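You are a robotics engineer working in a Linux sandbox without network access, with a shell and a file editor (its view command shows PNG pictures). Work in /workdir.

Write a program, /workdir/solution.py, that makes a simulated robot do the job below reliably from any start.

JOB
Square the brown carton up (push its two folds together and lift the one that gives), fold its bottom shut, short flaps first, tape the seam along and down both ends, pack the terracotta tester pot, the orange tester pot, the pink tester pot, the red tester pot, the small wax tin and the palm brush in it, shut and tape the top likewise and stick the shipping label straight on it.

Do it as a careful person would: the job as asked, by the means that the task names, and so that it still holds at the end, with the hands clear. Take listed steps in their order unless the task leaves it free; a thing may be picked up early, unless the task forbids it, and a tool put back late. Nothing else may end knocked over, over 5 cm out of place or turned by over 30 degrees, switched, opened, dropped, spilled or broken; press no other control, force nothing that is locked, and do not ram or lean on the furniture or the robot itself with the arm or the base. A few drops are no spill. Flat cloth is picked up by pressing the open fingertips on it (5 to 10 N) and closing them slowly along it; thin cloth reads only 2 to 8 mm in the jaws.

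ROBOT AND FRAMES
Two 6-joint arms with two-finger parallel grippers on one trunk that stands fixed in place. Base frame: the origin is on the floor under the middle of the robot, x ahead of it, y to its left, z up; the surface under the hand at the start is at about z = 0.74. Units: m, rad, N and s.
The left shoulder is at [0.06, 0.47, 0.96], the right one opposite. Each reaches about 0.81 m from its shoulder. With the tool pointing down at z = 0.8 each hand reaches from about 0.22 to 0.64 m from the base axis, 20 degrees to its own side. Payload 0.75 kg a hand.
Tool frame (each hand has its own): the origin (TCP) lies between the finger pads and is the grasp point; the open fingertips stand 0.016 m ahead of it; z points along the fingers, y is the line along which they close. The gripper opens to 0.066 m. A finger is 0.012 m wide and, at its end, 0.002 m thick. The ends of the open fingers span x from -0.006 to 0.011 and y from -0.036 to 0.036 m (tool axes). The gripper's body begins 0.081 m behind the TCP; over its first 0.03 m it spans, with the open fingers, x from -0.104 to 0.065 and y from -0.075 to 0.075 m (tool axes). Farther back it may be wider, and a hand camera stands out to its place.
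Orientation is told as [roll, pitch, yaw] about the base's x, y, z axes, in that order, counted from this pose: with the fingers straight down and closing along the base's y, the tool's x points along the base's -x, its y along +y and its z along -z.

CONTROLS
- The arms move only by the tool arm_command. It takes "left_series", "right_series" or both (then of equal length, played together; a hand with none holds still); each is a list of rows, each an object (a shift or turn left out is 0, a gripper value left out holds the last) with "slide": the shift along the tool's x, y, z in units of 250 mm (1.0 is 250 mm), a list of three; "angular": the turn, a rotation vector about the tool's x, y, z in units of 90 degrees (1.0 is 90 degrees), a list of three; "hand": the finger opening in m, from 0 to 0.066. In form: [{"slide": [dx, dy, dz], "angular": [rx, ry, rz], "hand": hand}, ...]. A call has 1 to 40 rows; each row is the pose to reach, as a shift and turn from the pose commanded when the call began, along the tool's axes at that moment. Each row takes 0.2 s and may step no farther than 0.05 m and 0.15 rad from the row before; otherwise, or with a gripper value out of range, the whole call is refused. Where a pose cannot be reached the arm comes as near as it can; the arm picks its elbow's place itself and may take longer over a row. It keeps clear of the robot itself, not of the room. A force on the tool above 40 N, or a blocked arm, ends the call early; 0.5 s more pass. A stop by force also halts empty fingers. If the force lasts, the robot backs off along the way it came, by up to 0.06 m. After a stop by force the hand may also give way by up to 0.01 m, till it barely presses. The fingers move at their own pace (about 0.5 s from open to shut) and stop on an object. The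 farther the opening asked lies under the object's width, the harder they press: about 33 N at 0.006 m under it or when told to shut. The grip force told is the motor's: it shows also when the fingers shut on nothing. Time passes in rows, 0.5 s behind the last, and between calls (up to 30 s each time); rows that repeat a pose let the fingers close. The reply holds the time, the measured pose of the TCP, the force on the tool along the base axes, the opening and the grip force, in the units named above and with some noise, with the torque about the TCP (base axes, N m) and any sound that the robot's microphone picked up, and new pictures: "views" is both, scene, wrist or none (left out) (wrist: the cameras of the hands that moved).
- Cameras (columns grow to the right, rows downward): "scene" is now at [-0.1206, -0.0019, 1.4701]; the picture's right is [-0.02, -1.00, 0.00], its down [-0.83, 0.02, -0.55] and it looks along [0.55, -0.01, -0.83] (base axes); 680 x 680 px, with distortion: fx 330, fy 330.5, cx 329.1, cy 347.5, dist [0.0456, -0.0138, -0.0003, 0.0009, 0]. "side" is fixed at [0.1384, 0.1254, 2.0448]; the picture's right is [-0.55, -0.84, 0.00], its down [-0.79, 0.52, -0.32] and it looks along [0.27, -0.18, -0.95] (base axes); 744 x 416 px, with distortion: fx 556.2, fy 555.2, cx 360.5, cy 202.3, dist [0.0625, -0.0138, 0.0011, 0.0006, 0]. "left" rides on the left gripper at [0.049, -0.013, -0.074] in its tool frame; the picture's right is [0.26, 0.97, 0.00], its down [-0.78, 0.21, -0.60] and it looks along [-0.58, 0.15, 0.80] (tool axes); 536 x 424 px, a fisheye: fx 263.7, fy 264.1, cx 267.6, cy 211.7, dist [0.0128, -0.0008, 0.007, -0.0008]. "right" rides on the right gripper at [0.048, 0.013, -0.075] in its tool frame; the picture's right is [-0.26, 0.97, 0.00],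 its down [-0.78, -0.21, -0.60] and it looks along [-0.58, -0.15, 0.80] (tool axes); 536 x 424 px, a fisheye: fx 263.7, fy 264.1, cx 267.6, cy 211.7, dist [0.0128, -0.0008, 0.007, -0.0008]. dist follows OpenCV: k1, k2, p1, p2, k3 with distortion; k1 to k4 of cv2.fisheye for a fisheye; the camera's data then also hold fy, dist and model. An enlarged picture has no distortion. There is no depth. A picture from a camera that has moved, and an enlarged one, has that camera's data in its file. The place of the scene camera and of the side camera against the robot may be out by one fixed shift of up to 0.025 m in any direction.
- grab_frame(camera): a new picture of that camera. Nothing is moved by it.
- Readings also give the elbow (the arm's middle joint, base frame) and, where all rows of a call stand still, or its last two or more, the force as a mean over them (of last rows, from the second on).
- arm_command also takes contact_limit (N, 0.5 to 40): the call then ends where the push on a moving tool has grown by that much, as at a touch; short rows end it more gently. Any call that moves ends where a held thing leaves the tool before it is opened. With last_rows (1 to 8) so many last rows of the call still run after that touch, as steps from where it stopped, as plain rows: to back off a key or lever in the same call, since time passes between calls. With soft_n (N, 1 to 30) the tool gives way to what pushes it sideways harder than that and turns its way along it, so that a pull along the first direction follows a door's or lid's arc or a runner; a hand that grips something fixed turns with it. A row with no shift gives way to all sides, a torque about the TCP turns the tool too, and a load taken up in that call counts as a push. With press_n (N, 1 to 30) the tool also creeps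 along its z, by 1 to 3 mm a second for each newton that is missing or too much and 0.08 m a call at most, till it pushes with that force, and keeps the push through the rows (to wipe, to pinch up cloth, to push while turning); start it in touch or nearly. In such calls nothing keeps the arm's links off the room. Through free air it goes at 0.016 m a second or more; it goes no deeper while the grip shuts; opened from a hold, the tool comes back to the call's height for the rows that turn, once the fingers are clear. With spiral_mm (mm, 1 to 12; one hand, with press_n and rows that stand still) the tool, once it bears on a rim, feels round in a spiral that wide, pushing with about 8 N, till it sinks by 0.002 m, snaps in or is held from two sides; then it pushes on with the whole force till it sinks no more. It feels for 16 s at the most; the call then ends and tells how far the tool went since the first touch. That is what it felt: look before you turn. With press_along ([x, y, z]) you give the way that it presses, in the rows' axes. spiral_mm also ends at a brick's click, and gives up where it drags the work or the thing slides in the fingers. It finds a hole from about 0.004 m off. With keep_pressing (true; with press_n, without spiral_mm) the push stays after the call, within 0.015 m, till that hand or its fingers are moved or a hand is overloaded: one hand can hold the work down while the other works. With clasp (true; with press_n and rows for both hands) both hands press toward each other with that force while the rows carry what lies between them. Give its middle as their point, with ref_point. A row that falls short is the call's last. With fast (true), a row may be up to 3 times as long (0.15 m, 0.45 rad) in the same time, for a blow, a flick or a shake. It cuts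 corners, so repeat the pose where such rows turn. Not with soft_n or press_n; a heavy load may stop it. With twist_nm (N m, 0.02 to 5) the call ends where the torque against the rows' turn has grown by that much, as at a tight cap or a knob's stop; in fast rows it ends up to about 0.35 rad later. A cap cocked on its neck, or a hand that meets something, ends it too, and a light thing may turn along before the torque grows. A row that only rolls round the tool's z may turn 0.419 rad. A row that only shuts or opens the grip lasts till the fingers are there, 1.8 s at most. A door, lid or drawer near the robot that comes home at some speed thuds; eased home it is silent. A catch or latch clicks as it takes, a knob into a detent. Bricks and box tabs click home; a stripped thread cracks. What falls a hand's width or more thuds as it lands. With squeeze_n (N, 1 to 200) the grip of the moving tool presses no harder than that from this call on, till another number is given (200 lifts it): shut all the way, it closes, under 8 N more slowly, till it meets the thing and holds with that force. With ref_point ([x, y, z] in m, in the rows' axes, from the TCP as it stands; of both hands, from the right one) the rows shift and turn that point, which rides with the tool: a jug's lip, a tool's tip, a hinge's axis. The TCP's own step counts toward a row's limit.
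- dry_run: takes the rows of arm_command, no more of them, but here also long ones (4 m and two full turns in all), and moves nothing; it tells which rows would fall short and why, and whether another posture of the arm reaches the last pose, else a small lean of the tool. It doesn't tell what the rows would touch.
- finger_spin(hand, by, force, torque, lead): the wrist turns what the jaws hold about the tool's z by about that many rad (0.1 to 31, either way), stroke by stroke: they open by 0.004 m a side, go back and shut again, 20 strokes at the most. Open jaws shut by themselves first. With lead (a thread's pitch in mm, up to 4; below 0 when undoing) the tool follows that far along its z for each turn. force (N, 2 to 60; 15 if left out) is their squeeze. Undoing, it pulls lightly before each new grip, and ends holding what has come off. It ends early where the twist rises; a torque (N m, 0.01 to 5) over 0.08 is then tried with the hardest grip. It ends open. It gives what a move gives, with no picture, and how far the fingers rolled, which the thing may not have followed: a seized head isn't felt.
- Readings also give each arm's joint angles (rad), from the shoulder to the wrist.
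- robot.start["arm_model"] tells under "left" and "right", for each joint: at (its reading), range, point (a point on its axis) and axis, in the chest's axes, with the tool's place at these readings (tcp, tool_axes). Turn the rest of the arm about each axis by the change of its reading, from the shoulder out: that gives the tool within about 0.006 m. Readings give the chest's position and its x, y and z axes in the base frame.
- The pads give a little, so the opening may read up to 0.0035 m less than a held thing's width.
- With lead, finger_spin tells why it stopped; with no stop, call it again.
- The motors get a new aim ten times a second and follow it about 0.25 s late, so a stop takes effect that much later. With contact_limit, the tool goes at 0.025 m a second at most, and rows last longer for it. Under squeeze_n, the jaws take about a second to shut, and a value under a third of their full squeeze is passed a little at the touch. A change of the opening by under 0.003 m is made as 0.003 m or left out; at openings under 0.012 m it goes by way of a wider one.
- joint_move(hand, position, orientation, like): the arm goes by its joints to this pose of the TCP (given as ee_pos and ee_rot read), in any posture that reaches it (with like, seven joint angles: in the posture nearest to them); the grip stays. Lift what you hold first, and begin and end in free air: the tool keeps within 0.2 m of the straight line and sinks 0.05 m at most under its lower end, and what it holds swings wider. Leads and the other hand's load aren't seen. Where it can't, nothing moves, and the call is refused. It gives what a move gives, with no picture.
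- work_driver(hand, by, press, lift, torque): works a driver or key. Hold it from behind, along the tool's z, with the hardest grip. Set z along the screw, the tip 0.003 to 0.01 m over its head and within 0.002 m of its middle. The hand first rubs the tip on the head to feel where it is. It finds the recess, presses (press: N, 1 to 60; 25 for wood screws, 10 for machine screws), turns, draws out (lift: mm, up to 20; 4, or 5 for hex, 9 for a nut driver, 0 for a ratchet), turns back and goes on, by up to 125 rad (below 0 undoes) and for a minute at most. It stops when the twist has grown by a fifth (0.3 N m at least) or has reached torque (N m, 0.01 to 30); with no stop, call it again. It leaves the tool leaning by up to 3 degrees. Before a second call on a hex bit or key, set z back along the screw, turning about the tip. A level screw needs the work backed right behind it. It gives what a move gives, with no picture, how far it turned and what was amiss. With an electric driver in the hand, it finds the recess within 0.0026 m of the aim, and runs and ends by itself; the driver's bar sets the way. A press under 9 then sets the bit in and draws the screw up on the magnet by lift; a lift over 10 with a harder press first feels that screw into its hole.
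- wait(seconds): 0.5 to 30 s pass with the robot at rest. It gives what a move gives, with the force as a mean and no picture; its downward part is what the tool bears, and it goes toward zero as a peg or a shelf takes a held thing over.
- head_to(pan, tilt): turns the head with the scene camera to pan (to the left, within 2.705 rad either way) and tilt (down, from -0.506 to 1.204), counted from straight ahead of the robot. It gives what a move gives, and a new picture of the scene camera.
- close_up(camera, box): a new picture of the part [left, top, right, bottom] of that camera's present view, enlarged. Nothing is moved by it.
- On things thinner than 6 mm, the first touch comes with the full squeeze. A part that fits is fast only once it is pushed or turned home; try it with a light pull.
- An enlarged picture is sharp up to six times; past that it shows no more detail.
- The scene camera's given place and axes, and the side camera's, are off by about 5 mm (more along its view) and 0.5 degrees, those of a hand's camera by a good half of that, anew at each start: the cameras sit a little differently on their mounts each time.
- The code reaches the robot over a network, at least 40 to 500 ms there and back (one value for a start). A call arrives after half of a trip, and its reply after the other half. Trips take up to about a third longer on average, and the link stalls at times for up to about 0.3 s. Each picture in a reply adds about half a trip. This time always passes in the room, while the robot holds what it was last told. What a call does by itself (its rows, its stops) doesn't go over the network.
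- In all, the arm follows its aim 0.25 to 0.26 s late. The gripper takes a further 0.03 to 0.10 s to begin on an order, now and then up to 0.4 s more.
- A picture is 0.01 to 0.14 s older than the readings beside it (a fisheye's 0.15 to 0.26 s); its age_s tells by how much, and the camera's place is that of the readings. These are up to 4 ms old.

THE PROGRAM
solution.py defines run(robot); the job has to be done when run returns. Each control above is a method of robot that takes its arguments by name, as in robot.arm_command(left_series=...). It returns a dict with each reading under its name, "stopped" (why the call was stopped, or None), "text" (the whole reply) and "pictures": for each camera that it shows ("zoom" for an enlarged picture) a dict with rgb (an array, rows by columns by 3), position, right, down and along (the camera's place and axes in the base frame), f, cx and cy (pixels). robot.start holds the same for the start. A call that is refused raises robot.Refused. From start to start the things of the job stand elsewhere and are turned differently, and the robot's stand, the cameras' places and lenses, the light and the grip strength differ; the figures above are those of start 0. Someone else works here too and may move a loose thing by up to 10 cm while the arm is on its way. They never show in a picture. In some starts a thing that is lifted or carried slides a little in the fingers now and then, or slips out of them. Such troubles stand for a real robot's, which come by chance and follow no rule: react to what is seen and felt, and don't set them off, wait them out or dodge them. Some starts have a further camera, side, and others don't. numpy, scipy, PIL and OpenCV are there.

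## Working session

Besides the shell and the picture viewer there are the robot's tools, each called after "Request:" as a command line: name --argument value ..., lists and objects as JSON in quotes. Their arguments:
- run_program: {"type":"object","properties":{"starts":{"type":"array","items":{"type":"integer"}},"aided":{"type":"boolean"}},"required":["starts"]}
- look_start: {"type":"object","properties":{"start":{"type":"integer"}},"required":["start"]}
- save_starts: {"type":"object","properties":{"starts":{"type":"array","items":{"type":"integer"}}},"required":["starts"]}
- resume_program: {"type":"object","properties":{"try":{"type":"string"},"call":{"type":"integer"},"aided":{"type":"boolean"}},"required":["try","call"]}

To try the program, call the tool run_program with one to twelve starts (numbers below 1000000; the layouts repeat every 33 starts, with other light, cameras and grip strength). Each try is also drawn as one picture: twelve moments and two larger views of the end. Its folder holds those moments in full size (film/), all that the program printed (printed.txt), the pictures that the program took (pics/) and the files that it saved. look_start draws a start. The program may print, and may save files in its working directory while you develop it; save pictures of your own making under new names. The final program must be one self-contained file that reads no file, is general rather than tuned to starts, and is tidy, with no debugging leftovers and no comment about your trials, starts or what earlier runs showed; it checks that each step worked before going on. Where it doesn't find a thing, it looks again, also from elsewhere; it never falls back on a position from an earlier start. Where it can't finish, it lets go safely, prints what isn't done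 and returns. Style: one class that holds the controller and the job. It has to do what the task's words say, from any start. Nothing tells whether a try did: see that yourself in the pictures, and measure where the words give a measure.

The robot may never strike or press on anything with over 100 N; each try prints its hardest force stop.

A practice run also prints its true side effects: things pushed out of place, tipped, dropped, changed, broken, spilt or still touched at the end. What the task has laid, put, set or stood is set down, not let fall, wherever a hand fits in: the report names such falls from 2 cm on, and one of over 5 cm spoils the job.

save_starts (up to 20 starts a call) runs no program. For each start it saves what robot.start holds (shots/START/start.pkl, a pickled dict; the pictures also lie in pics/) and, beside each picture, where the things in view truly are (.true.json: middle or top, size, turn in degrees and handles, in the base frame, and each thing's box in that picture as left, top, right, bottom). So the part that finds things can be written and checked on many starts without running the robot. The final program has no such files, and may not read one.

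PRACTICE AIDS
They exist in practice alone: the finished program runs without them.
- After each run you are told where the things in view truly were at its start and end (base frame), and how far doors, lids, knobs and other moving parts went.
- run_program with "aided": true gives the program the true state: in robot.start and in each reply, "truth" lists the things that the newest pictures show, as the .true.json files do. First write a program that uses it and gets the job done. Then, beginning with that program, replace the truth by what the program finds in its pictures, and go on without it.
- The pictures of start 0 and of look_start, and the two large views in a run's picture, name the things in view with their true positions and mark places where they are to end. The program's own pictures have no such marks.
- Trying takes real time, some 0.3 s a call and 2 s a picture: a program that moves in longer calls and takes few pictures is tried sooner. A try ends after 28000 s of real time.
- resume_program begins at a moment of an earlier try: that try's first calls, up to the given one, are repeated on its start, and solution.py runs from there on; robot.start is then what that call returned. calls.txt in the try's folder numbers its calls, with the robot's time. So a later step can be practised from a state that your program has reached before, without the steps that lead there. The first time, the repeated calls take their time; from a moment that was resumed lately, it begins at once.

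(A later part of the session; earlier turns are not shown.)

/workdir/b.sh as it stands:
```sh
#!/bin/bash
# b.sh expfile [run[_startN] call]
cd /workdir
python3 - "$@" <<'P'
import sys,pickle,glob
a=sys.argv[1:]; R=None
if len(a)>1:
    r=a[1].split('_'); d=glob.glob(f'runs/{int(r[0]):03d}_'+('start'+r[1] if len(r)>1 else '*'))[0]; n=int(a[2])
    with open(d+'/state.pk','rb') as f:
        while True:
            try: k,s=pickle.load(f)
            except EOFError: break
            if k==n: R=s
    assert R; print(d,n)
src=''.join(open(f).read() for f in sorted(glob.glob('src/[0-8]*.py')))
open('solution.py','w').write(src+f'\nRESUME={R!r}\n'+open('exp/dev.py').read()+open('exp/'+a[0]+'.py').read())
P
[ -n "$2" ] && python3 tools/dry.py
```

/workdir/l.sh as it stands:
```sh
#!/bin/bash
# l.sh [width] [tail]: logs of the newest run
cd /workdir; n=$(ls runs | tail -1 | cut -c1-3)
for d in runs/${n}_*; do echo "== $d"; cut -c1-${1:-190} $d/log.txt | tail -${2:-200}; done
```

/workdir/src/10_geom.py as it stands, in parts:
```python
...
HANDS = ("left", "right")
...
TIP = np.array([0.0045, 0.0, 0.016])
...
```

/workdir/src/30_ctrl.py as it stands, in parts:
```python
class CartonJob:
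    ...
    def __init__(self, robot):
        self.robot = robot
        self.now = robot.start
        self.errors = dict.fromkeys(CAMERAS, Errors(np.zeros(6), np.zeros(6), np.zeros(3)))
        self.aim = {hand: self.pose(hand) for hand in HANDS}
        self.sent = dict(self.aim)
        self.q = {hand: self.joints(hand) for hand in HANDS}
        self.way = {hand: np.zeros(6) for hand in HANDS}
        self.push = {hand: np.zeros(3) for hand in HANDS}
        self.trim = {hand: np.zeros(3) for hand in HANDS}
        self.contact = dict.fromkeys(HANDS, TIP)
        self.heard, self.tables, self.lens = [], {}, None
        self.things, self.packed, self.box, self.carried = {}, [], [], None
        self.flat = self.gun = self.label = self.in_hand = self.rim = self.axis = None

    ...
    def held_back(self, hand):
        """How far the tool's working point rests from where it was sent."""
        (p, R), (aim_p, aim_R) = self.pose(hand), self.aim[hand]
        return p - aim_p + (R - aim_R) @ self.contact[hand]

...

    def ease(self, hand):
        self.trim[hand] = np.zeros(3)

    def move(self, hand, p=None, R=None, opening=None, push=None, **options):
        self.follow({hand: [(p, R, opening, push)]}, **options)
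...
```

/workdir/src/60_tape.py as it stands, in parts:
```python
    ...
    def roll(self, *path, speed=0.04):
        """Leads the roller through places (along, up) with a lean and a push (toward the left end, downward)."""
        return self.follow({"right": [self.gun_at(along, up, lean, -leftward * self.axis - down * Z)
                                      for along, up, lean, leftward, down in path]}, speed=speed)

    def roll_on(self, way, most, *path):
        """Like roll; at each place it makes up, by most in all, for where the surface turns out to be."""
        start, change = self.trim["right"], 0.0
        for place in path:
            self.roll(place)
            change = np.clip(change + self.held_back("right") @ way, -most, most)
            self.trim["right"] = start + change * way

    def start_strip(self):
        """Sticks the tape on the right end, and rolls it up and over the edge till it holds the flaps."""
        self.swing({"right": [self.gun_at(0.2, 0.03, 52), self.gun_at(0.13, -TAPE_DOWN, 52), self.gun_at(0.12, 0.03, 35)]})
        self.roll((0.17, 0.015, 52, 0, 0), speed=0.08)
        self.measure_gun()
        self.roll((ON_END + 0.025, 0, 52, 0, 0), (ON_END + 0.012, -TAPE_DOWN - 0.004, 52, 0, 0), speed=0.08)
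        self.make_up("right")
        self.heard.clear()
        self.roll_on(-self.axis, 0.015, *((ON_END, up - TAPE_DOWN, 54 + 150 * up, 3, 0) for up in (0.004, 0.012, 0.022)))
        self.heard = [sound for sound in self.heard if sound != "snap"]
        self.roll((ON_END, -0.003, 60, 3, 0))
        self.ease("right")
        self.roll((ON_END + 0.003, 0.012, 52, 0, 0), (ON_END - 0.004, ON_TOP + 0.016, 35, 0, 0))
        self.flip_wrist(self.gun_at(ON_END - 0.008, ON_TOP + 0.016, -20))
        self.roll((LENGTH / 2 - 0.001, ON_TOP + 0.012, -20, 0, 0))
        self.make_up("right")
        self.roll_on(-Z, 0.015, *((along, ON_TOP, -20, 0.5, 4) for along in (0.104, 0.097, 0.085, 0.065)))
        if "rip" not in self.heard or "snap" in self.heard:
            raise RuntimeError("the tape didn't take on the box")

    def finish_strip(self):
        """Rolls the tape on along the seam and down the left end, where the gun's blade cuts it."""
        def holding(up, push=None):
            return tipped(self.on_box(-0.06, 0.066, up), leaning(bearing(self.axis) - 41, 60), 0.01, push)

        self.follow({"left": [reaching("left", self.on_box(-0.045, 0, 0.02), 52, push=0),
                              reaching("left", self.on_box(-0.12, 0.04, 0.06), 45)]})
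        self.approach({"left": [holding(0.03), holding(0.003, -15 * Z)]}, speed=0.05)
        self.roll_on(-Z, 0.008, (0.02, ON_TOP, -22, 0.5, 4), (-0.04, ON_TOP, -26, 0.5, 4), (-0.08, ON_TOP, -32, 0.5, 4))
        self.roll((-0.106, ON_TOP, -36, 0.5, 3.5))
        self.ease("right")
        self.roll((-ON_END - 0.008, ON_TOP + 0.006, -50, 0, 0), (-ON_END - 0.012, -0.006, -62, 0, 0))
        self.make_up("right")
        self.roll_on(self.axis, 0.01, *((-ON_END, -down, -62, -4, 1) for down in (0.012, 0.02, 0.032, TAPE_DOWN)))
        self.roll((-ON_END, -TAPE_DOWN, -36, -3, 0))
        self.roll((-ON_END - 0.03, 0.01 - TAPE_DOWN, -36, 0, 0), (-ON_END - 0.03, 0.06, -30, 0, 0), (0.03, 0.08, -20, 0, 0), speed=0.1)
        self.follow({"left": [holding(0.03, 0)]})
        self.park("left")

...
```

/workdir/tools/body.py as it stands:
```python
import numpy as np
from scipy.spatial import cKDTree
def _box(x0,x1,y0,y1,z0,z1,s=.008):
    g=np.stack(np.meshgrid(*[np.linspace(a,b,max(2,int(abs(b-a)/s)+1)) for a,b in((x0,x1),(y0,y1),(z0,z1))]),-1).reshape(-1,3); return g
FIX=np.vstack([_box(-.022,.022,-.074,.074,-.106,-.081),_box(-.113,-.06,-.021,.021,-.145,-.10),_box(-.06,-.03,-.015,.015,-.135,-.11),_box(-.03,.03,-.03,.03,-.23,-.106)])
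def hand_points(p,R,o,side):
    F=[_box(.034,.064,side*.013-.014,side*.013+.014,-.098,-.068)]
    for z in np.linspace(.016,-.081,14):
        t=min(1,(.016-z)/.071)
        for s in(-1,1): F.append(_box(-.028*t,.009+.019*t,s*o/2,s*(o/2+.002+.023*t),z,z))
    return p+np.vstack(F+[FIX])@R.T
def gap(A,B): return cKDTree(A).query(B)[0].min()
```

```bash
cd /workdir && cat src/40_look.py src/55_flaps.py; cat exp/dev.py
```

```text
    # ------------------------------------------------------------------ looking

    def view_of(self, camera, picture):
        view = dict(picture, camera=camera, q=self.joints(camera) if camera in HANDS else None, table=self.tables.get(camera))
        return set_place(view, self.errors)

    def look(self, camera):
        return self.view_of(camera, self.call("grab_frame", camera=camera)["pictures"][camera])

    def look_close(self, point, size):
        """An enlarged scene picture, about size wide at the point."""
        lens = set_place(self.lens, self.errors)
        middle, half = project(lens, point), lens["f"] * size / 2 / ((point - lens["p"]) @ lens["R"][:, 2])
        box = np.clip(np.r_[middle - half, middle + half], 0, lens["rgb"].shape[0]).astype(int)
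        return self.view_of("scene", self.call("close_up", camera="scene", box=box.tolist())["pictures"]["zoom"])

    def turn_head(self, pan, tilt):
        self.lens = self.view_of("scene", self.call("head_to", pan=pan, tilt=tilt)["pictures"]["scene"])
        self.lens["table"] = self.tables.setdefault("scene", table_colour(self.lens))
        return self.lens

    def park(self, *hands):
        self.swing({hand: [PARKED[hand]] for hand in hands or HANDS}, OPEN)

    def survey_poses(self, hand, middle, count):
        """Poses, as unlike each other as can be, from which the hand's camera sees the flat carton."""
        found = []
        for toward, tilt, roll in itertools.product(range(0, 360, 20), (5, 20, 35, 50), range(0, 360, 20)):
            sight = slant(heading(toward), tilt)
            R = frame(sight, heading(roll)) @ turn(Y, 22)
            p = middle - 0.36 * sight - R @ HAND_CAMERA
            wrist = p - WRIST_TO_TCP * R[:, 2]
            q = (postures(hand, p, R) + [None])[0]
            if p[2] > 0.88 and 0.25 < p[0] < 0.56 and 0.18 < wrist[0] < 0.56 and joint_margin(q) > 0.25 and q[4] > 0.37:
                if abs(q[3]) < 1.3 and abs(q[5]) < 2.2 and abs(wrist[1] + SHOULDER[hand][1]) > 0.3:
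                    found.append((q * [2, 2, 2, 1, 1.5, 0.7], (p, R)))
        spots = np.array([spot for spot, _ in found])
        chosen = [int(np.linalg.norm(spots - spots.mean(axis=0), axis=1).argmin())]
        while len(chosen) < count:
            chosen.append(int(np.linalg.norm(spots[:, None] - spots[chosen], axis=2).min(axis=1).argmax()))
        return [found[k][1] for k in sorted(chosen, key=lambda k: spots[k][5])]

    def survey(self):
        """Finds the flat carton and calibrates the arms and the cameras on it."""
        self.park()
        for pan, tilt in ((HEAD_PAN, HEAD_TILT), (0.2, 1.0), (-0.6, 0.9)):
            self.flat = find_flat(self.turn_head(pan, tilt), self.arms())
            if self.flat is not None:
                break
        else:
            raise RuntimeError("the flat carton is not to be seen")
        if pan != HEAD_PAN:
            self.turn_head(HEAD_PAN, HEAD_TILT)
        views = [self.find_flat()]
        place = self.flat
        for hand in HANDS:
            for goal in self.survey_poses(hand, level_of(place, TABLE), 6):
                self.swing({hand: [goal]})
                views.append(self.look(hand))
            self.tables[hand] = np.median([table_colour(view) for view in views[-6:]], axis=0)
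            self.park(hand)
        self.check_flat()
        self.flat, errors = calibrate([dict(view, table=table_colour(view)) for view in views], place)
        for hand in HANDS:
            self.q[hand] = self.q[hand] + errors[hand].joints - self.errors[hand].joints
        self.errors = errors
        self.aim = {hand: self.pose_at(hand, self.q[hand]) for hand in HANDS}

    # ------------------------------------------------------------------ finding things

    def arms(self):
        return [part for hand in HANDS for part in arm_parts(hand, self.joints(hand) + self.errors[hand].joints, self.opening(hand))]

    def hiding(self):
        """What hides parts of the table."""
        return self.arms() + self.box

    def find_flat(self):
        for size in (0.62, 1.3):
            view = self.look_close(level_of(self.flat, TABLE), size)
            place = find_flat(view, self.arms())
            if place is not None:
                self.flat = place
                return view
        raise RuntimeError("the flat carton is not to be seen")

    def check_flat(self):
        before = self.flat
        self.find_flat()
        if np.abs((self.flat - before) * (1, 1, 0.003)).max() > 0.004:
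            raise RuntimeError("the flat carton was moved")

    def table_views(self, z):
        """Top views, at a level, of the table's left and right parts."""
        return [top_view(self.look_close(middle, 0.8), middle, 0.7, 0.002, self.hiding()) for middle in (vec(0.5, 0.08, z), vec(0.5, -0.5, z))]

    def seek(self, tops, model, others, spread, size, least=0.45):
        """Looks closely at the likeliest places of a model on the table, and strikes them off, till it fits at one. Gives the fit and its view."""
        def likeliest(top):
            return search(top, model, [np.r_[top["grid"].mean(axis=(0, 1))[:2], other] for other in others], True)

        for _ in range(4):
            score, guess = max(map(likeliest, tops), key=lambda entry: entry[0])
            middle = level_of(guess, tops[0]["grid"][0, 0, 2])
            close = top_view(self.look_close(middle, max(1.2 * size, 0.3)), middle, size, size / 300, self.hiding())
            found, quality = fit([close], model, guess, spread)
            for top in tops:
                struck = sum(painted(top, model(guess)).values()) > 0
                for seen in top["seen"].values():
                    seen[struck] = 0
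            if min(score + 0.1, quality) > least:
                return found, close
        return None, None

    def find_gun(self):
        found = self.seek(self.table_views(GUN_LEVEL), lambda x: gun_parts(*gun_pose(x)), range(-180, 180, 10), (0.01, 0.01, 6), 0.42)[0]
        if found is None:
            raise RuntimeError("the tape gun is not to be seen")
        self.gun = found

    def find_label(self):
        found = self.seek(self.table_views(LABEL_LEVEL), feeder_parts, range(-80, 91, 10), (0.01, 0.01, 6), 0.26, 0.6)[0]
        if found is None:
            raise RuntimeError("the label is not to be seen")
        self.label = found

    def find_things(self):
        """Finds the things that are still to be packed; one that the box hides is taken to be where it was last seen."""
        tops = self.table_views(TABLE + 0.04)
        missing = [name for name in THINGS if name not in self.packed]
        for name in list(missing):
            name = name if name not in PAINTS else next(name for name in missing if name in PAINTS)
            place, top = self.seek(tops, lambda x: thing_parts(name, x), [()], (0.01, 0.01), 0.14)
            if place is None:
                continue
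            if name in PAINTS:
                paint = np.median(top["tones"][painted(top, thing_parts(name, place)[-1:])["paint"] > 0], axis=0)
                name = min(set(missing) & set(PAINTS), key=lambda name: np.linalg.norm(paint[1:] - PAINTS[name]))
            missing.remove(name)
            self.things[name] = level_of(place, TABLE)
        for name in missing:
            if name not in self.things:
                raise RuntimeError(f"the {name} is not to be seen")

    def confirm(self, hand, name, model, guess, level, size):
        """Fits a model anew to the picture of a hand that is over it."""
        top = top_view(self.look(hand), level_of(guess, level), size, size / 330)
        place, quality = fit([top], model, guess, (0.01, 0.01, 4)[:len(guess)], (12, 8, 6, 4, 3, 2))
        self.quality = quality
        if quality < 0.35 or np.linalg.norm((place - guess)[:2]) > 0.015:
            raise RuntimeError(f"the {name} is not where it was")
        return place

    def find_box(self, upper, lower=None, lying=False):
        """Fits the box, with its flaps about at the given angles, or shut below. Gives its skew and its upper flaps' angles."""
        height = WIDTH / 2 + CARD if lying else HEIGHT / 2 + (FLAP if lower == 0 else 0.001)

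        def model(x):
            parts = carton_parts(x[3], x[4:], [90 if lower is None else lower] * 4)
            level = height * cos(x[3]) if lying else height
            return placed(parts, level_of(x, TABLE + level), turn(Z, x[2]) @ turn(X, 90 * lying))

        middle = level_of(self.rim, TABLE + 1.4 * height)
        hidden, guess = self.arms() + gun_parts(*gun_pose(self.gun)), np.r_[middle[:2], bearing(self.axis), 0, upper]
        for size in (0.5, 0.8):
            view = self.look_close(middle, size)
            if size > 0.5:
                turns = [guess + yaw * np.eye(8)[2] for yaw in range(-48, 49, 6)]
                guess = search(top_view(view, middle, size, 0.004, hidden), model, turns)[1]
            x, quality = fit([top_view(view, level_of(guess, middle[2]), 0.5, 0.0012, hidden)], model, guess,
                             [0.02, 0.02, 10, 15 if lying else 3] + [1 if angle == 90 else 8 for angle in upper],
                             (16, 12, 8, 8, 6, 4, 4, 3, 2, 2))
            self.quality = quality
            if quality > 0.7:
                self.rim, self.axis = level_of(x, TABLE + height + (not lying) * HEIGHT / 2), heading(x[2])
                self.box = model(x)
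                return x[3], x[4:]
        raise RuntimeError("the carton isn't as it should be")

    # ------------------------------------------------------------------ folding the flaps

    def on_box(self, along, across, up):
        """A point from the middle of the box's rim: toward its right end, toward its far side and upward."""
        return self.rim + along * self.axis + across * np.cross(Z, self.axis) + up * Z

    def on_flap(self, outward, angle, radius, aside=0.0):
        """A point on the outer face of the flap that is hinged toward outward, and the push that folds it."""
        long = abs(outward @ self.axis) < 0.5
        hinge = self.rim + (LONG_HINGE * outward if long else SHORT_HINGE * outward - 0.004 * Z)
        inward = slant(-outward, 90 - angle)
        moment = (1.4 if long else 1.0) * np.interp(angle, (0, 15, 90), (0, 0.17, 0.23))
        return hinge + radius * slant(-outward, 180 - angle) - CARD / 2 * inward + aside, moment / radius * inward

    def fold_short_flaps(self):
        """Both hands fold a flap each; the right hand's open fingers end holding both down."""
        aside = 0.02 * np.cross(Z, self.axis)

        def left(angle, up=0.0):
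            point, push = self.on_flap(-self.axis, angle, 0.068 - max(angle, 0) / 6000, aside)
            return reaching("left", point + (up + 0.003 * sin(angle)) * Z, 72 - max(angle, 0) * 0.09, 0.04, push)

        def right(angle, up=0.0):
            point, push = self.on_flap(self.axis, angle, 0.075, aside)
            R = turn(self.axis, -max(angle, 0) / 14) @ frame(slant(self.axis, max(angle, 0) / 16), -self.axis)
            return tipped(point + OPEN / 2 * R[:, 1] + up * Z, R, OPEN, push)

        self.approach({"left": [left(-20, 0.05), left(-8)], "right": [right(-8, 0.04), right(-8)]})
        self.follow({"left": [left(angle) for angle in (0, 15, 30, 45, 60, 75, 90, 96, 96)],
                     "right": [right(angle) for angle in (0, 15, 30, 45, 58, 68, 76, 85, 96)]}, speed=0.05)
        self.follow({"left": [reaching("left", self.on_box(-0.11, 0.01, 0.025), 63, push=0),
                              reaching("left", self.on_box(-0.17, -0.02, 0.06), 80, 0.03)],
                     "right": [(None, None, None, -5.5 * Z)] * 2})

    def fold_long_flaps(self):
        """The left hand turns the near flap by its corner, the right hand pushes the far one and then both shut."""
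        across, upright = np.cross(Z, self.axis), leaning(bearing(self.axis), 0)

        def left(angle, back=0.0, opening=None, push=None):
            R = turn(self.axis, -angle) @ leaning(bearing(self.axis), 80)
            point = self.on_flap(-across, angle, 0.064, -0.086 * self.axis)[0] + CARD / 2 * R[:, 1]
            return tipped(point - back * R[:, 2], R, opening, push)

        def right(angle, up=0.0):
            point, push = self.on_flap(across, angle, np.interp(angle, (0, 60, 90), (0.073, 0.066, 0.05)), -0.01 * self.axis)
            return tipped(point - OPEN / 2 * across + up * Z, upright, OPEN, push)

        self.follow({"left": [left(0, 0.05, 0.03), left(0)]}, speed=0.1)
        self.grip("left", 0.0)
        self.follow({"left": [left(angle, push=-3 * Z) for angle in (15, 30)]}, speed=0.05)
        self.follow({"left": [left(angle, push=-3 * Z) for angle in (45, 55)]}, speed=0.05)
        self.follow({"right": [(self.aim["right"][0] + 0.02 * Z + 0.008 * across, None, 0.05, 0),
                               tipped(self.on_box(0.02, 0.04, 0.1), leaning(bearing(self.axis) + 90, 0))],
                     "left": [left(60), left(65)]})
        self.follow({"right": [right(-8, 0.03), right(-8)]})
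        for angles in ((0, 15, 30), (45, 60, 68)):
            steps = [right(angle) for angle in angles]
            self.follow({"right": steps, "left": [left(65, push=-3 * Z - step[3] * [1, 1, 0] * 0.7) for step in steps]}, speed=0.05)
        self.follow({"left": [left(65, 0, 0.012, 0), left(65, 0.004), left(65, 0.06)]}, speed=0.08)
        self.press_seam()

    def over_seam(self, along, up, push=None):
        return tipped(self.on_box(along, 0, up), leaning(bearing(self.axis), 0), OPEN, push)

    def press_seam(self):
        self.follow({"right": [self.over_seam(-0.01, 0.002, -12 * Z)]}, speed=0.04)

import json, pickle, time
DRY=False
np.set_printoptions(precision=3,suppress=True,linewidth=170)
def log(*a):
    with open('log.txt','a') as f: f.write(' '.join(str(x) for x in a)+'\n')
def err(a,t): return '' if t is None else 'err %d %d %.1f'%(*mm((a-t)[:2]),wrap(a[2]-t[2],180))
def mm(v): return np.round(np.asarray(v,float)*1000).astype(int)
NAMES={'terracotta tester pot':'terracotta pot','orange tester pot':'orange pot','pink tester pot':'pink pot','red tester pot':'red pot','small wax tin':'wax tin','palm brush':'palm brush'}
class Dev(CartonJob):
    SKIP=('play','tip_of','robot','now','T','watch','follow','approach','roll')
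    watch=None; quiet=True; rolling=False
    def follow(s,*a,**k):
        r=super().follow(*a,**k)
        if s.watch: s.zoom(*s.watch)
        if s.rolling and 'right' in a[0]: roller(s)
        return r
    def __init__(s,robot):
        s.n=0; s.T={}; s.t0=time.time()
        super().__init__(robot)
        if RESUME:
            d=pickle.loads(RESUME); s.__dict__.update(d); s.box=d.get('box',[]); s.errors={c:Errors(*t) for c,t in d['errors'].items()} if 'errors' in d else {c:Errors(d['mounts'][c],d['offsets'].get(c),np.zeros(3)) for c in CAMERAS}; s.quiet=True; s.rolling=False; s.t0=time.time()
    def dump(s):
        d={k:v for k,v in s.__dict__.items() if k not in s.SKIP}
        d['errors']={c:tuple(e) for c,e in s.errors.items()}
        def strip(v):
            if isinstance(v,dict): return {k:(strip(x) if k!='rgb' else np.zeros(x.shape[:2]+(0,),np.uint8)) for k,x in v.items() if k!='smooth'}
            return v
        with open('state.pk','ab') as f: pickle.dump((s.n,pickle.dumps(strip(d))),f)
    def call(s,name,**a):
        s.dump(); h=len(s.heard)
        r=super().call(name,**a); s.n+=1
        if DRY: s.heard.append('rip')
        if r.get('truth') is not None and r.get('pictures'):
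            s.T={t['name'].replace('brown carton ',''):t for t in r['truth']}
            with open('truth.pk','ab') as f: pickle.dump((s.n,s.T),f)
        if name=='arm_command':
            extra=[l[:160] for l in r['text'].split('\n') if not l.startswith(('time_s','left_','right_','chest','head pan','left joints','right joints','stops so','heard'))]
            if any(extra): log(f'   #{s.n}',extra)
        if s.heard[h:] and not s.rolling and (not s.quiet or set(s.heard[h:])-{'rip'}): log(f'   #{s.n} heard',s.heard[h:])
        return r
    def state(s,h):
        p,R=s.pose(h); L=s.now
        log(f"#{s.n} t={L['time_s']:.0f} {h[0]} tip={p+R@TIP} d={mm(s.held_back(h))} dR={np.round(np.degrees(rotvec(R@s.aim[h][1].T))).astype(int)} F={np.round(L[h+'_force']).astype(int)} o={L[h+'_opening']*1000:.1f} g={L[h+'_grasp_force']:.0f}")
    def play(s,rows,**o):
        super().play(rows,**o)
        if not s.quiet:
            for h in rows: s.state(h)
    def set_joints(s,h):
        j=s.joints(h); t=s.now['time_s']; q=s.q[h]; super().set_joints(h); far=np.abs(j+s.errors[h].joints-q).max()
        if far>.2 or s.now['stopped']: log(f"#{s.n} joints {h[0]} by {far:.2f} in {s.now['time_s']-t:.1f}s",mm(s.held_back(h)),s.now['stopped'] or '')
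    def zoom(s,P,size):
        v=s.look_close(np.array(P,float),size); s.rolling or s.truth(); return v
    def truth(s):
        T=s.T
        if T: log(f'  @{s.n}',' | '.join(f"{n} {t.get('centre',t.get('top'))} y{t.get('yaw')} t{t.get('tilt')}" for n,t in T.items() if n in('brown carton','red tape gun')),'|',
            ' '.join(f"{n[0].upper()}{n.split()[1][0]}={t['now']:.0f}" for n,t in sorted(T.items()) if 'now' in t and n.split()[0] in('left','right','front','back')))
    def find_flat(s):
        v=super().find_flat(); t=trueflat(s); log(f'  #{s.n} flat',s.flat,err(s.flat,t)); return v
    def find_gun(s):
        super().find_gun(); t=truegun(s); log(f'  #{s.n} gun',s.gun,err(s.gun,t))
    def find_label(s):
        super().find_label(); t=s.T.get('shipping label'); log(f'  #{s.n} label',s.label,err(s.label,t and vec(*t['centre'][:2],t['yaw']+90)))
    def look_close(s,*a):
        v=super().look_close(*a); s.TT={**getattr(s,'TT',{}),**{NAMES[k]:t for k,t in s.T.items() if k in NAMES}}; return v
    def find_things(s,*a):
        super().find_things(*a); log(f'  #{s.n} things',' '.join(f"{n[:3]}{mm(p[:2]).tolist()}"+(f"e{mm(p[:2]-s.TT[n]['centre'][:2]).tolist()}" if n in s.TT else '') for n,p in s.things.items()).replace(', ',','))
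    def find_box(s,*a,**k):
        try: r=super().find_box(*a,**k)
        except RuntimeError: log('  q %.2f'%s.quality); s.truth(); raise
        log(f'  #{s.n} box',s.rim,round(bearing(s.axis),1),'q %.2f skew %.1f'%(s.quality,r[0]),np.round(r[1]).astype(int),boxerr(s,k.get('lying'))); s.truth(); return r
    def measure_gun(s):
        try: super().measure_gun()
        finally: log('  hold q %.2f'%s.quality[0],round(s.quality[1][0],1),mm(s.quality[1][1:])); roller(s)
    def taped(s,*a):
        r=super().taped(*a); r==1 or log('  taped',round(r,2),a[1] if np.ndim(a[1])==0 else 'top'); return r
    def check_label(s):
        try: super().check_label()
        finally: q=s.quality; t=s.T.get('shipping label'); log('  label q %.2f yaw %.1f'%q[:2],mm(q[2][:2]),t and (t['yaw'],t.get('tilt'),t['centre']),round(bearing(s.axis),1))
    def confirm(s,h,name,model,guess,*a):
        try: p=super().confirm(h,name,model,guess,*a)
        except RuntimeError: log('  confirm q %.2f'%s.quality); raise
        t=truegun(s) if name=='tape gun' else next((vec(*s.T[k]['centre']) for k in NAMES if NAMES[k]==name and k in s.T),None)
        log(f'  #{s.n} confirm',mm((p-guess)[:2]),'q %.2f'%s.quality,'' if t is None else 'err %s'%mm(p[:2]-t[:2])); return p
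def traced(name):
    def f(s,*a,**k):
        log(f"#{s.n} t={s.now['time_s']:.0f} real={time.time()-s.t0:.0f} > {name}",*[x if isinstance(x,(str,int)) else np.round(x,3) for x in a if isinstance(x,(str,int,float)) or getattr(x,'ndim',0)==1])
        try: return getattr(CartonJob,name)(s,*a,**k)
        except RuntimeError as e: log(f'#{s.n} !! {name}:',e); raise
    return f
for _n in 'pick drag_flat turn_flat open_carton stand_up lay_down fold_short_flaps fold_long_flaps hold_seam take_gun start_strip finish_strip put_gun_back let_go stick_label'.split():
    if hasattr(CartonJob,_n): setattr(Dev,_n,traced(_n))
class Dry(Dev):
    def find_box(s,upper,lower=None,lying=False):
        h=WIDTH/2+CARD if lying else HEIGHT/2+(FLAP if lower==0 else .001); s.rim=level_of(s.rim,TABLE+h+(not lying)*HEIGHT/2); return 0,np.array(upper)
    def find_things(s,*a): pass
    find_gun=find_label=find_flat=find_things
    def confirm(s,h,name,model,guess,*a): s.w=THINGS[name].grip[0] if name in THINGS else .02; return guess
    def opening(s,h): o=s.now[h+'_opening']; return o if o>0 else getattr(s,'w',.02)
    def taped(s,*a): return 1.
    def check_label(s): pass
    measure_gun=check_label
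    def free_spots(s,name,zones): return [vec(x,y,TABLE) for x in np.arange(.3,.6,.02) for y in np.arange(-.1,.1,.02) if clearance(vec(x,y,TABLE)[None],s.fixtures()+[s.standing(o) for o in s.things])>.05]
def run(robot):
    b=(Dry if DRY else Dev)(robot)
    try: script(b)
    except Exception:
        import traceback; log(' '.join(l.split(',',1)[-1].strip() for l in traceback.format_exc().split('\n')[1:] if 'solution.py' in l and not l.endswith('in f') or l[:1].isalpha())[-300:])
    b.dump(); log(f"end #{b.n} t={b.now['time_s']:.0f} real={time.time()-b.t0:.0f}")
def trueflat(b):
    if 'brown carton' in b.T: t=b.T['brown carton']; c=vec(*t['centre'][:2],.74)
    elif 'inside' in b.T: t=b.T['inside']; c=vec(*t['top'][:2],.74)+0.045*heading(t['yaw']+90)
    else: return
    yaw=t['yaw']
    ax=[v['axis'] for k,v in b.T.items() if k.endswith('wall')]
    if ax: yaw=yaw+wrap(bearing(ax[0])+90-yaw,180)
    return vec(*(c+.08*heading(yaw))[:2],yaw)
def truegun(b):
    t=b.T.get('red tape gun')
    if t: return vec(*(vec(*t['centre'])+turn(Z,t['yaw'])@(vec(.142,-.050,0)+GUN_GRIP))[:2],t['yaw'])
def boxerr(b,lying):
    T=b.T; F={k:t for k,t in T.items() if k.endswith(' flap')}
    Lg=[t for k,t in F.items() if k.startswith(('front','back'))]
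    if not Lg: return ''
    e=unit(vec(*Lg[0]['axis'][:2],0)); e=e if e@b.axis>0 else -e; m=np.cross(Z,e); est=[]
    for k,t in F.items():
        p=vec(*t['pivot']); d=p-b.rim; long=k.startswith(('front','back'))
        if lying: est.append(p-m*np.sign(d@m)*(.051 if long else .047)-(0 if long else e*SHORT_HINGE*np.sign(d@e)))
        elif abs(d[2])<.03: est.append(p-m*LONG_HINGE*np.sign(d@m) if long else p-e*SHORT_HINGE*np.sign(d@e)+.004*Z)
    return est and 'err %d %d %d %.1f n%d'%(*mm(np.array([e,m,Z])@(b.rim-np.mean(est,axis=0))),bearing(b.axis)-bearing(e),len(est))
def roller(b):
    p,R=b.pose('right'); G=R@b.in_hand[1].T; r=p-G@b.in_hand[0]
    A=np.array([b.axis,np.cross(Z,b.axis),Z]); t=b.T.get('red tape gun'); s=''
    if t and t.get('handles'):
        def res(v):
            H=G@Rotation.from_rotvec(v).as_matrix()
            return np.r_[(H@vec(-.0935,-.018,0)-(vec(*t['handles'][0])-t['centre']))/.0005,(np.degrees(np.arccos(H[2,2]))-t['tilt'])/.3,wrap(bearing(H[:,0])-t['yaw'])*np.hypot(*H[:2,0])/.3,v/.2]
        H=G@Rotation.from_rotvec(least_squares(res,np.zeros(3)).x).as_matrix(); tr=t["centre"]+H@vec(.142,-.050,0); b.true_hand=(H.T@(p-tr),H.T@R)
        s=f"true {mm(A@(tr-b.rim))} ax {np.round(np.degrees((A@H[:,2])[[0,2]])).astype(int)} lean {np.degrees(np.arctan2(-(A@H)[0,0],-(A@H)[2,0])):.0f} rot {np.round(np.degrees(rotvec(G.T@H))).astype(int)}"
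    F=[v for k,v in b.T.items() if k.endswith(' flap') and abs(v['pivot'][2]-b.rim[2])<.02]
    e=[mm((vec(*v['pivot'])-b.rim)@b.axis-np.sign((vec(*v['pivot'])-b.rim)@b.axis)*SHORT_HINGE*(abs(vec(*v['axis'])@b.axis)<.5)) for v in F]
    log(f'  #{b.n}',mm(A@(r-b.rim)),s,'F',np.round(A@b.now['right_force']).astype(int),'box',e and int(np.mean(e)),'o%.1f'%(b.opening('right')*1e3),*b.heard[getattr(b,'hn',0):]); b.hn=len(b.heard)
def fixgun(b):
    b.zoom(b.on_box(.08,0,.04),.6); roller(b); b.in_hand=b.true_hand; b.contact['right']=-b.in_hand[1].T@b.in_hand[0]
def truethings(b):
    for k,n in NAMES.items():
        if k in b.T: log('    ',n,b.T[k]['centre'],b.T[k].get('tilt'))
```

```bash
cd /workdir && cat tools/dry.py | head -60; for v in "-0.06,0.066,-41,60" "-0.04,0.066,-41,60" "-0.06,0.068,-50,60" "-0.06,0.066,-41,68" "-0.04,0.068,-50,64"; do IFS=, read a c h t <<< "$v"; cp src/60_tape.py tmp/60.bak; sed -i "s/self.on_box(-0.06, 0.066, up), leaning(bearing(self.axis) - 41, 60)/self.on_box($a, $c, up), leaning(bearing(self.axis) + $h, $t)/" src/60_tape.py; echo "== $v"; ./b.sh e64 89_9 568 | tail -4 | cut -c1-200;  ./b.sh e64 89_5 208 | tail -3 | cut -c1-200; cp tmp/60.bak src/60_tape.py; done
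```

```text
"""kinematic dry run of solution.py (resume state inside) to catch reach errors and bugs"""
import body,os,sys,pickle,numpy as np
os.makedirs('/workdir/tmp/dry',exist_ok=True); os.chdir('/workdir/tmp/dry')
for f in os.listdir('.'): os.remove(f)
G={}; exec(compile(open('/workdir/solution.py').read(),'solution.py','exec'),G)
Rot=G['Rotation']; st=pickle.loads(G['RESUME'])
class Mock:
    class Refused(Exception): pass
    def __init__(s):
        s.P=dict(st['sent']); s.q=st.get('q') or {h:G['postures'](h,*s.P[h])[0] for h in s.P}; s.q=dict(s.q); s.o={'left':.066,'right':.066}; s.t=0; s.n=st['n']; s.start=s.reply()
    def reply(s):
        r=dict(stopped=None,text='',time_s=s.t,pictures={})
        for h,(p,R) in s.P.items():
            q=s.q[h]
            if q is None: q=np.zeros(6); print('DRY: no ik',h,p)
            q=q+G['joint_lag'](h,q,np.zeros(6),np.zeros(3),np.zeros(3)); p,R=G['arm_chain'](h,q)[:2]
            r.update({h+'_ee_pos':list(p),h+'_ee_rot':list(Rot.from_matrix(R@G['TOOL_DOWN']).as_euler('xyz')),h+'_joint angles':list(np.insert(q*G['JOINT_SIGN'][h],2,0)),
                h+'_force':[0,0,0],h+'_moment':[0,0,0],h+'_opening':s.o[h],h+'_grasp_force':0})
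        return r
    def arm_command(s,**a):
        s.n+=1; P0=dict(s.P); n=max(len(a.get(h+'_series') or []) for h in s.P); assert n<=40; worst=1; step=0
        for k in range(n):
            for h in s.P:
                rows=a.get(h+'_series')
                if not rows: continue
                r=rows[k]; p0,R0=P0[h]; last=s.P[h]
                p=p0+R0@np.array(r['slide'])*.25; R=R0@Rot.from_rotvec(np.array(r['angular'])*np.pi/2).as_matrix()
                if np.linalg.norm(p-last[0])>0.05 or np.linalg.norm(G['rotvec'](last[1].T@R))>0.15: print('DRY: step too long',h,p)
                q=G['arm_joints'](h,p,R,s.q[h])
                if q is not None: step=max(step,np.abs(q-s.q[h]).max()); s.q[h]=q
                s.P[h]=(p,R); s.o[h]=r.get('hand',s.o[h])
            if np.linalg.norm(s.P['left'][0]-s.P['right'][0])<.35: 
                A,B=[body.hand_points(*s.P[h],s.o[h],1 if h=='right' else -1) for h in s.P]; d,i=body.cKDTree(A).query(B); j=d.argmin()
                if d[j]<worst: worst=d[j]; who=[(h,np.round((x-s.P[h][0])@s.P[h][1]*1000).astype(int).tolist()) for h,x in zip(s.P,(A[i[j]],B[j]))]
        if worst<.03: print(f'DRY #{s.n}: hands {worst*1000:.0f} mm apart',who)
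        if step>.5: print(f'DRY #{s.n}: joint step {step:.2f}')
        s.t+=n*.2+.7; return s.reply()
    def joint_move(s,hand,position,orientation,like=None):
        s.n+=1; s.P[hand]=(np.array(position),Rot.from_euler('xyz',orientation).as_matrix()@G['TOOL_DOWN'])
        s.q[hand]=G['arm_joints'](hand,*s.P[hand],np.delete(like,2)*G['JOINT_SIGN'][hand] if like else s.q[hand]); return s.reply()
    def wait(s,seconds): s.n+=1; s.t+=seconds; return s.reply()
    def pic(s,name):
        s.n+=1; r=s.reply(); r['pictures']={name:dict(st['lens'],rgb=np.zeros((680,680,3),np.uint8))}; return r
    def close_up(s,**a): return s.pic('zoom')
    def grab_frame(s,camera): return s.pic(camera)
    def head_to(s,**a): return s.pic('scene')
G['DRY']=True
m=Mock(); G['run'](m)
L=open('log.txt').read() if os.path.exists('log.txt') else ''
print('DRY t=%.0f'%m.t, 'ok' if 'Error' not in L else L[-330:])
== -0.06,0.066,-41,60
runs/089_start9 568
DRY #601: hands 17 mm apart [('left', [-113, -21, -100]), ('right', [19, -58, -59])]
DRY t=130 ok
runs/089_start5 208
DRY #241: hands 25 mm apart [('left', [-113, -21, -100]), ('right', [27, -57, -51])]
DRY t=134 ok
== -0.04,0.066,-41,60
runs/089_start9 568
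DRY #601: hands 17 mm apart [('left', [-113, -21, -100]), ('right', [19, -58, -59])]
DRY t=130 ok
runs/089_start5 208
DRY #241: hands 25 mm apart [('left', [-113, -21, -100]), ('right', [27, -57, -51])]
DRY t=134 ok
== -0.06,0.068,-50,60
runs/089_start9 568
DRY #601: hands 17 mm apart [('left', [-113, -21, -100]), ('right', [19, -58, -59])]
DRY t=130 ok
runs/089_start5 208
DRY #241: hands 25 mm apart [('left', [-113, -21, -100]), ('right', [27, -57, -51])]
DRY t=135 ok
== -0.06,0.066,-41,68
runs/089_start9 568
DRY #601: hands 17 mm apart [('left', [-113, -21, -100]), ('right', [19, -58, -59])]
DRY t=131 ok
runs/089_start5 208
DRY #241: hands 25 mm apart [('left', [-113, -21, -100]), ('right', [27, -57, -51])]
DRY t=135 ok
== -0.04,0.068,-50,64
DRY t=45 h_strip: the left hand can't reach [ 0.438 -0.103  0.877]
line 1841, in run line 1885, in script line 1487, in finish_strip line 865, in approach line 1749, in follow line 789, in follow line 1781, in play line 766, in play line 748, in led_rows RuntimeError
end #604 t=45 real=1

runs/089_start5 208
DRY #241: hands 25 mm apart [('left', [-113, -21, -100]), ('right', [27, -57, -51])]
DRY t=135 ok
```

```bash
cd /workdir && sed -i 's/(0.104, 0.097, 0.085, 0.065)/(0.104, 0.097, 0.085, 0.071)/' src/60_tape.py && ./b.sh e64 89_9 568
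```

```text
runs/089_start9 568
DRY #601: hands 22 mm apart [('left', [-113, -21, -100]), ('right', [22, -74, -81])]
DRY t=130 ok
```

Request:
resume_program --try "089_start9" --call 568 --aided true

```text
start 9: the program ran to its end; ended at 1478 s after 92 calls; force stops 0; side effects: none; picture: runs/096_start9/film.png
truly, at the start (base frame, m): terracotta tester pot middle [0.323, 0.061, 0.766], turned -97.0 degrees; brown carton inside top [0.356, -0.091, 0.823], turned -90.0 degrees; orange tester pot middle [0.298, 0.155, 0.766], turned -130.0 degrees; pink tester pot middle [0.401, 0.088, 0.766], turned 135.0 degrees; red tester pot middle [0.386, 0.173, 0.766], turned -68.0 degrees; small wax tin middle [0.499, 0.183, 0.754], turned -93.0 degrees; palm brush middle [0.518, 0.104, 0.771], turned -68.0 degrees; shipping label middle [0.611, 0.14, 0.815], turned -100.0 degrees; brown carton left bottom flap middle [0.313, -0.061, 0.748], turned to 0.0 degrees (shut 90.0, open 0.0); brown carton front bottom flap middle [0.309, -0.091, 0.742], turned to 0.0 degrees (shut 90.0, open 0.0); brown carton left wall middle [0.4, -0.061, 0.748], turned to 2.0 degrees (shut 90.0, open 0.0); brown carton back bottom flap middle [0.308, -0.251, 0.751], turned to 0.0 degrees (shut 90.0, open 0.0); brown carton back wall middle [0.399, -0.251, 0.751], turned to 178.0 degrees (shut 90.0, open 0.0); brown carton left top flap middle [0.488, -0.062, 0.748], turned to 0.0 degrees (shut 90.0, open 0.0); brown carton front top flap middle [0.492, -0.092, 0.742], turned to 0.0 degrees (shut 90.0, open 0.0); brown carton back top flap middle [0.49, -0.252, 0.751], turned to 0.0 degrees (shut 90.0, open 0.0)
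truly, at the end (base frame, m): brown carton middle [0.472, -0.144, 0.792], turned -60.0 degrees; palm brush middle [0.339, -0.157, 0.778], turned 8.0 degrees; shipping label middle [0.611, 0.14, 0.815], turned -100.0 degrees; spindle middle [0.365, -0.765, 0.808], turned -90.0 degrees; red tape gun middle [0.484, -0.484, 0.769], turned 2.0 degrees; brown carton right top flap middle [0.438, -0.25, 0.839], turned to 89.9 degrees (shut 90.0, open 0.0); brown carton back top flap middle [0.369, -0.211, 0.843], turned to 90.2 degrees (shut 90.0, open 0.0); brown carton back wall middle [0.333, -0.231, 0.792], turned to 91.7 degrees (shut 90.0, open 0.0); brown carton right wall middle [0.459, -0.284, 0.792], turned to 88.3 degrees (shut 90.0, open 0.0); spindle middle [0.365, -0.825, 0.808], turned -90.0 degrees; brown carton front top flap middle [0.437, -0.165, 0.843], turned to 90.2 degrees (shut 90.0, open 0.0); brown carton left top flap middle [0.368, -0.126, 0.839], turned to 89.9 degrees (shut 90.0, open 0.0); cracked spindle middle [0.52, -0.853, 0.818], turned -90.0 degrees
truly, parts that move: brown carton left bottom flap turns from 90 (shut) to 0 (open) degrees: 0 at the start, 0 to 0 on the way, 0 at the end; brown carton front bottom flap turns from 90 (shut) to 0 (open) degrees: 0 at the start, 0 to 0 on the way, 0 at the end; brown carton left wall turns from 90 (shut) to 0 (open) degrees: 2 at the start, 2 to 88.3 on the way, 88.3 at the end; brown carton back bottom flap turns from 90 (shut) to 0 (open) degrees: 0 at the start, 0 to 0 on the way, 0 at the end; brown carton back wall turns from 90 (shut) to 0 (open) degrees: 178 at the start, 91.7 to 178 on the way, 91.7 at the end; brown carton left top flap turns from 90 (shut) to 0 (open) degrees: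 0 at the start, 0 to 90 on the way, 89.9 at the end; brown carton front top flap turns from 90 (shut) to 0 (open) degrees: 0 at the start, 0 to 90.3 on the way, 90.2 at the end; brown carton back top flap turns from 90 (shut) to 0 (open) degrees: 0 at the start, 0 to 90.3 on the way, 90.2 at the end
```

```bash
cd /workdir && ./l.sh 150; python3 tools/m.py last -k zoom -c 8 -s 220
```

```text
== runs/096_start9
#568 t=1318 real=0 > start_strip
  #573 [169  -2   6] true [168  21   8] ax [-5 -3] lean 53 rot [ 0  6 -1] F [ 8  6 -8] box 7 o22.0
  hold q 0.87 40.3 [-1 -9 -3]
  #574 [168  19  -1] true [168  21   7] ax [-4 -3] lean 52 rot [ 0  0 -1] F [ 8  6 -8] box 7 o22.0
  #576 [138  -4 -59] true [139   0 -51] ax [0 1] lean 52 rot [0 0 0] F [ 2  1 -1] box 7 o22.0
  #578 [135   0 -57] true [134   3 -47] ax [0 1] lean 53 rot [ 0  0 -1] F [  0  -1 -10] box 7 o22.0
  #580 [127   0 -46] true [133   0 -50] ax [2 0] lean 51 rot [-2 -1  3] F [10  4 -6] box 7 o22.7 rip
  #582 [124   0 -38] true [133  -2 -46] ax [3 0] lean 51 rot [-2 -1  5] F [-2 -5 -3] box 7 o22.9
  #584 [124  -1 -29] true [133  -2 -37] ax [2 0] lean 52 rot [-2 -1  5] F [-2 -4 -4] box 7 o22.9 rip
  #586 [124  -1  -5] true [133  -1 -13] ax [2 0] lean 55 rot [-2 -1  5] F [  3   0 -10] box 7 o23.1 rip
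  #588 [122  -2  25] true [125   3  24] ax [0 0] lean 34 rot [0 1 2] F [ 7  8 -6] box 7 o22.2
  #591 [108  -4  22] true [111  -2  19] ax [0 1] lean -21 rot [0 0 1] F [1 0 0] box 7 o22.0
  #593 [110  -2  25] true [112   1  22] ax [-1  1] lean -21 rot [0 0 1] F [ 1 -8 -7] box 7 o22.0
  #595 [97  2 16] true [101   4  13] ax [-3  0] lean -19 rot [1 0 2] F [2 2 8] box 7 o22.0 rip
  #597 [88  0 17] true [92  1 13] ax [-2  1] lean -19 rot [0 0 2] F [ 3 -4  0] box 7 o22.0 rip
  #599 [74 -4 17] true [78 -1 14] ax [-3  1] lean -18 rot [1 0 1] F [ 3 -6  0] box 7 o22.0
  #601 [60 -5 17] true [64 -5 14] ax [-2  2] lean -19 rot [0 0 2] F [ 4 -6 -1] box 7 o22.0 rip
#601 t=1366 real=89 > finish_strip
  #609 [ 7 -8 17] true [12 -6 14] ax [-2  2] lean -20 rot [0 0 2] F [ 5 -5  0] box 7 o22.0 rip rip
  #611 [-55 -11  17] true [-50  -8  13] ax [-3  2] lean -24 rot [1 0 2] F [ 6 -5  0] box 7 o22.0 rip rip
  #613 [-94 -13  17] true [-88 -10  14] ax [-2  3] lean -31 rot [0 0 2] F [ 8 -6 -1] box 7 o22.0
  #615 [-123  -18    9] true [-117  -18    6] ax [-3  4] lean -34 rot [ 1 -1  2] F [ 9 -6 -6] box 7 o22.0
  #617 [-138   -3  -15] true [-130   -3  -17] ax [-2  1] lean -64 rot [ 1 -2  2] F [14 -7 -2] box 7 o22.0
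  #619 [-135    1   -7] true [-129    1  -11] ax [-2  1] lean -64 rot [ 1 -2  2] F [ 1  0 -9] box 7 o22.0
  #621 [-124   -1  -11] true [-119   -1  -16] ax [-3  0] lean -63 rot [ 2 -2  1] F [-22   8  -5] box 7 o22.0 snap rip
  #623 [-124   -2  -18] true [-119   -1  -23] ax [-3 -1] lean -63 rot [ 3 -2  1] F [-4 -1 -1] box 7 o22.0 rip
  #625 [-124   -3  -28] true [-120   -2  -35] ax [-4 -1] lean -63 rot [ 3 -2  1] F [-6 -1  0] box 7 o22.0
  #627 [-125   -3  -48] true [-119   -4  -54] ax [-3  0] lean -63 rot [ 2 -2  1] F [-9  1 -1] box 7 o22.0 rip snap rip
  #629 [-124   -1  -44] true [-123   -2  -50] ax [-2  0] lean -38 rot [ 3 -2  0] F [-17   6  -7] box 7 o22.0 snap rip snap
  #631 [36  2 83] true [33 -2 79] ax [-3  2] lean -20 rot [ 2 -2  0] F [-5  8 -3] box 7 o22.0
#635 t=1421 real=188 > let_go right
#639 t=1433 real=200 > put_gun_back
  taped 0.77 top
False
end #660 t=1478 real=237
runs/096_start9 31
```

View /workdir/tmp/m.png

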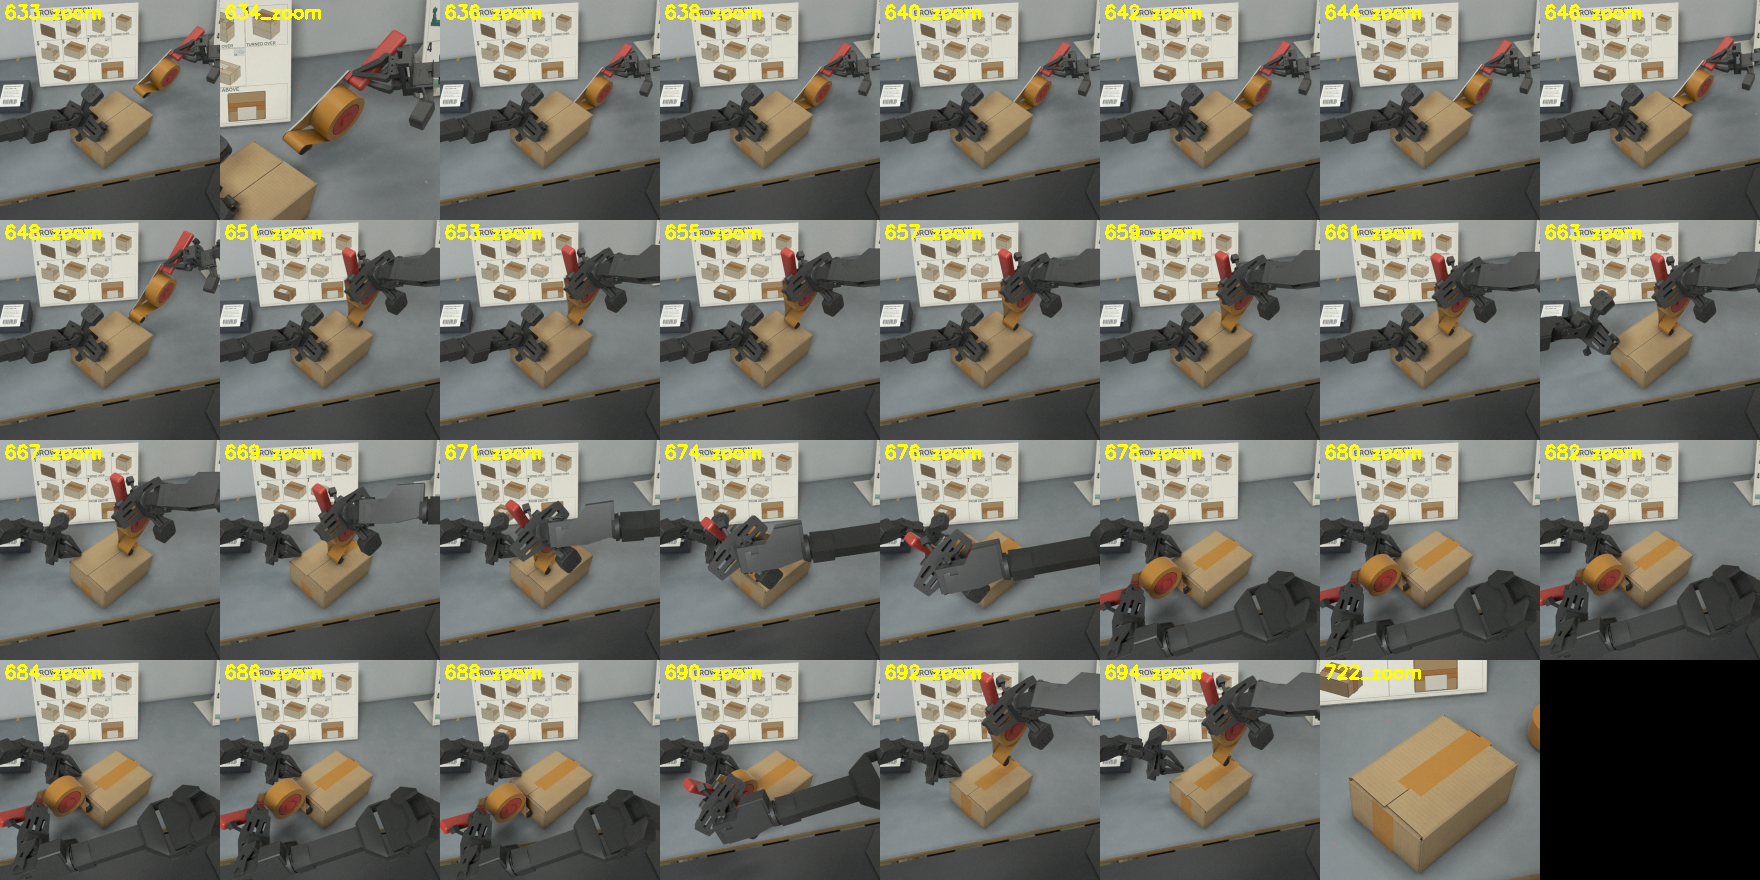

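```bash
cd /workdir && cat > tmp/p.py <<'E'
from tools.ed import *
f='src/60_tape.py'
cut(f,'    def roll_on(','    def start_strip(','''    def roll_on(self, way, *path):
        """Like roll; at each place it steers back to the seam, and makes up for where the surface turns out to be."""
        across = np.cross(Z, self.axis)
        for place in path:
            self.roll(place)
            off = self.held_back("right")
            felt = np.clip(off @ way, -0.012, 0.012) * way
            self.trim["right"] = self.trim["right"] + felt - self.felt - np.clip(0.6 * off @ across, -0.004, 0.004) * across
            self.felt = felt

''')
sub(f,'self.roll_on(-self.axis, 0.015, ','self.roll_on(-self.axis, ','self.roll_on(-Z, 0.015, ','self.roll_on(-Z, ','self.roll_on(-Z, 0.008, ','self.roll_on(-Z, ','self.roll_on(self.axis, 0.01, ','self.roll_on(self.axis, ')
f='src/30_ctrl.py'
sub(f,'''    def ease(self, hand):
        self.trim[hand] = np.zeros(3)
''','''    def ease(self, hand):
        self.trim[hand] = np.zeros(3)
        self.felt = self.felt * (hand == "left")
''','''        self.contact = dict.fromkeys(HANDS, TIP)
''','''        self.contact, self.felt = dict.fromkeys(HANDS, TIP), np.zeros(3)
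''')
E
PYTHONPATH=. python3 tmp/p.py && ./b.sh e64 89_9 568
```

```text
runs/089_start9 568
DRY #601: hands 21 mm apart [('left', [-113, -21, -109]), ('right', [22, -74, -81])]
DRY t=130 ok
```

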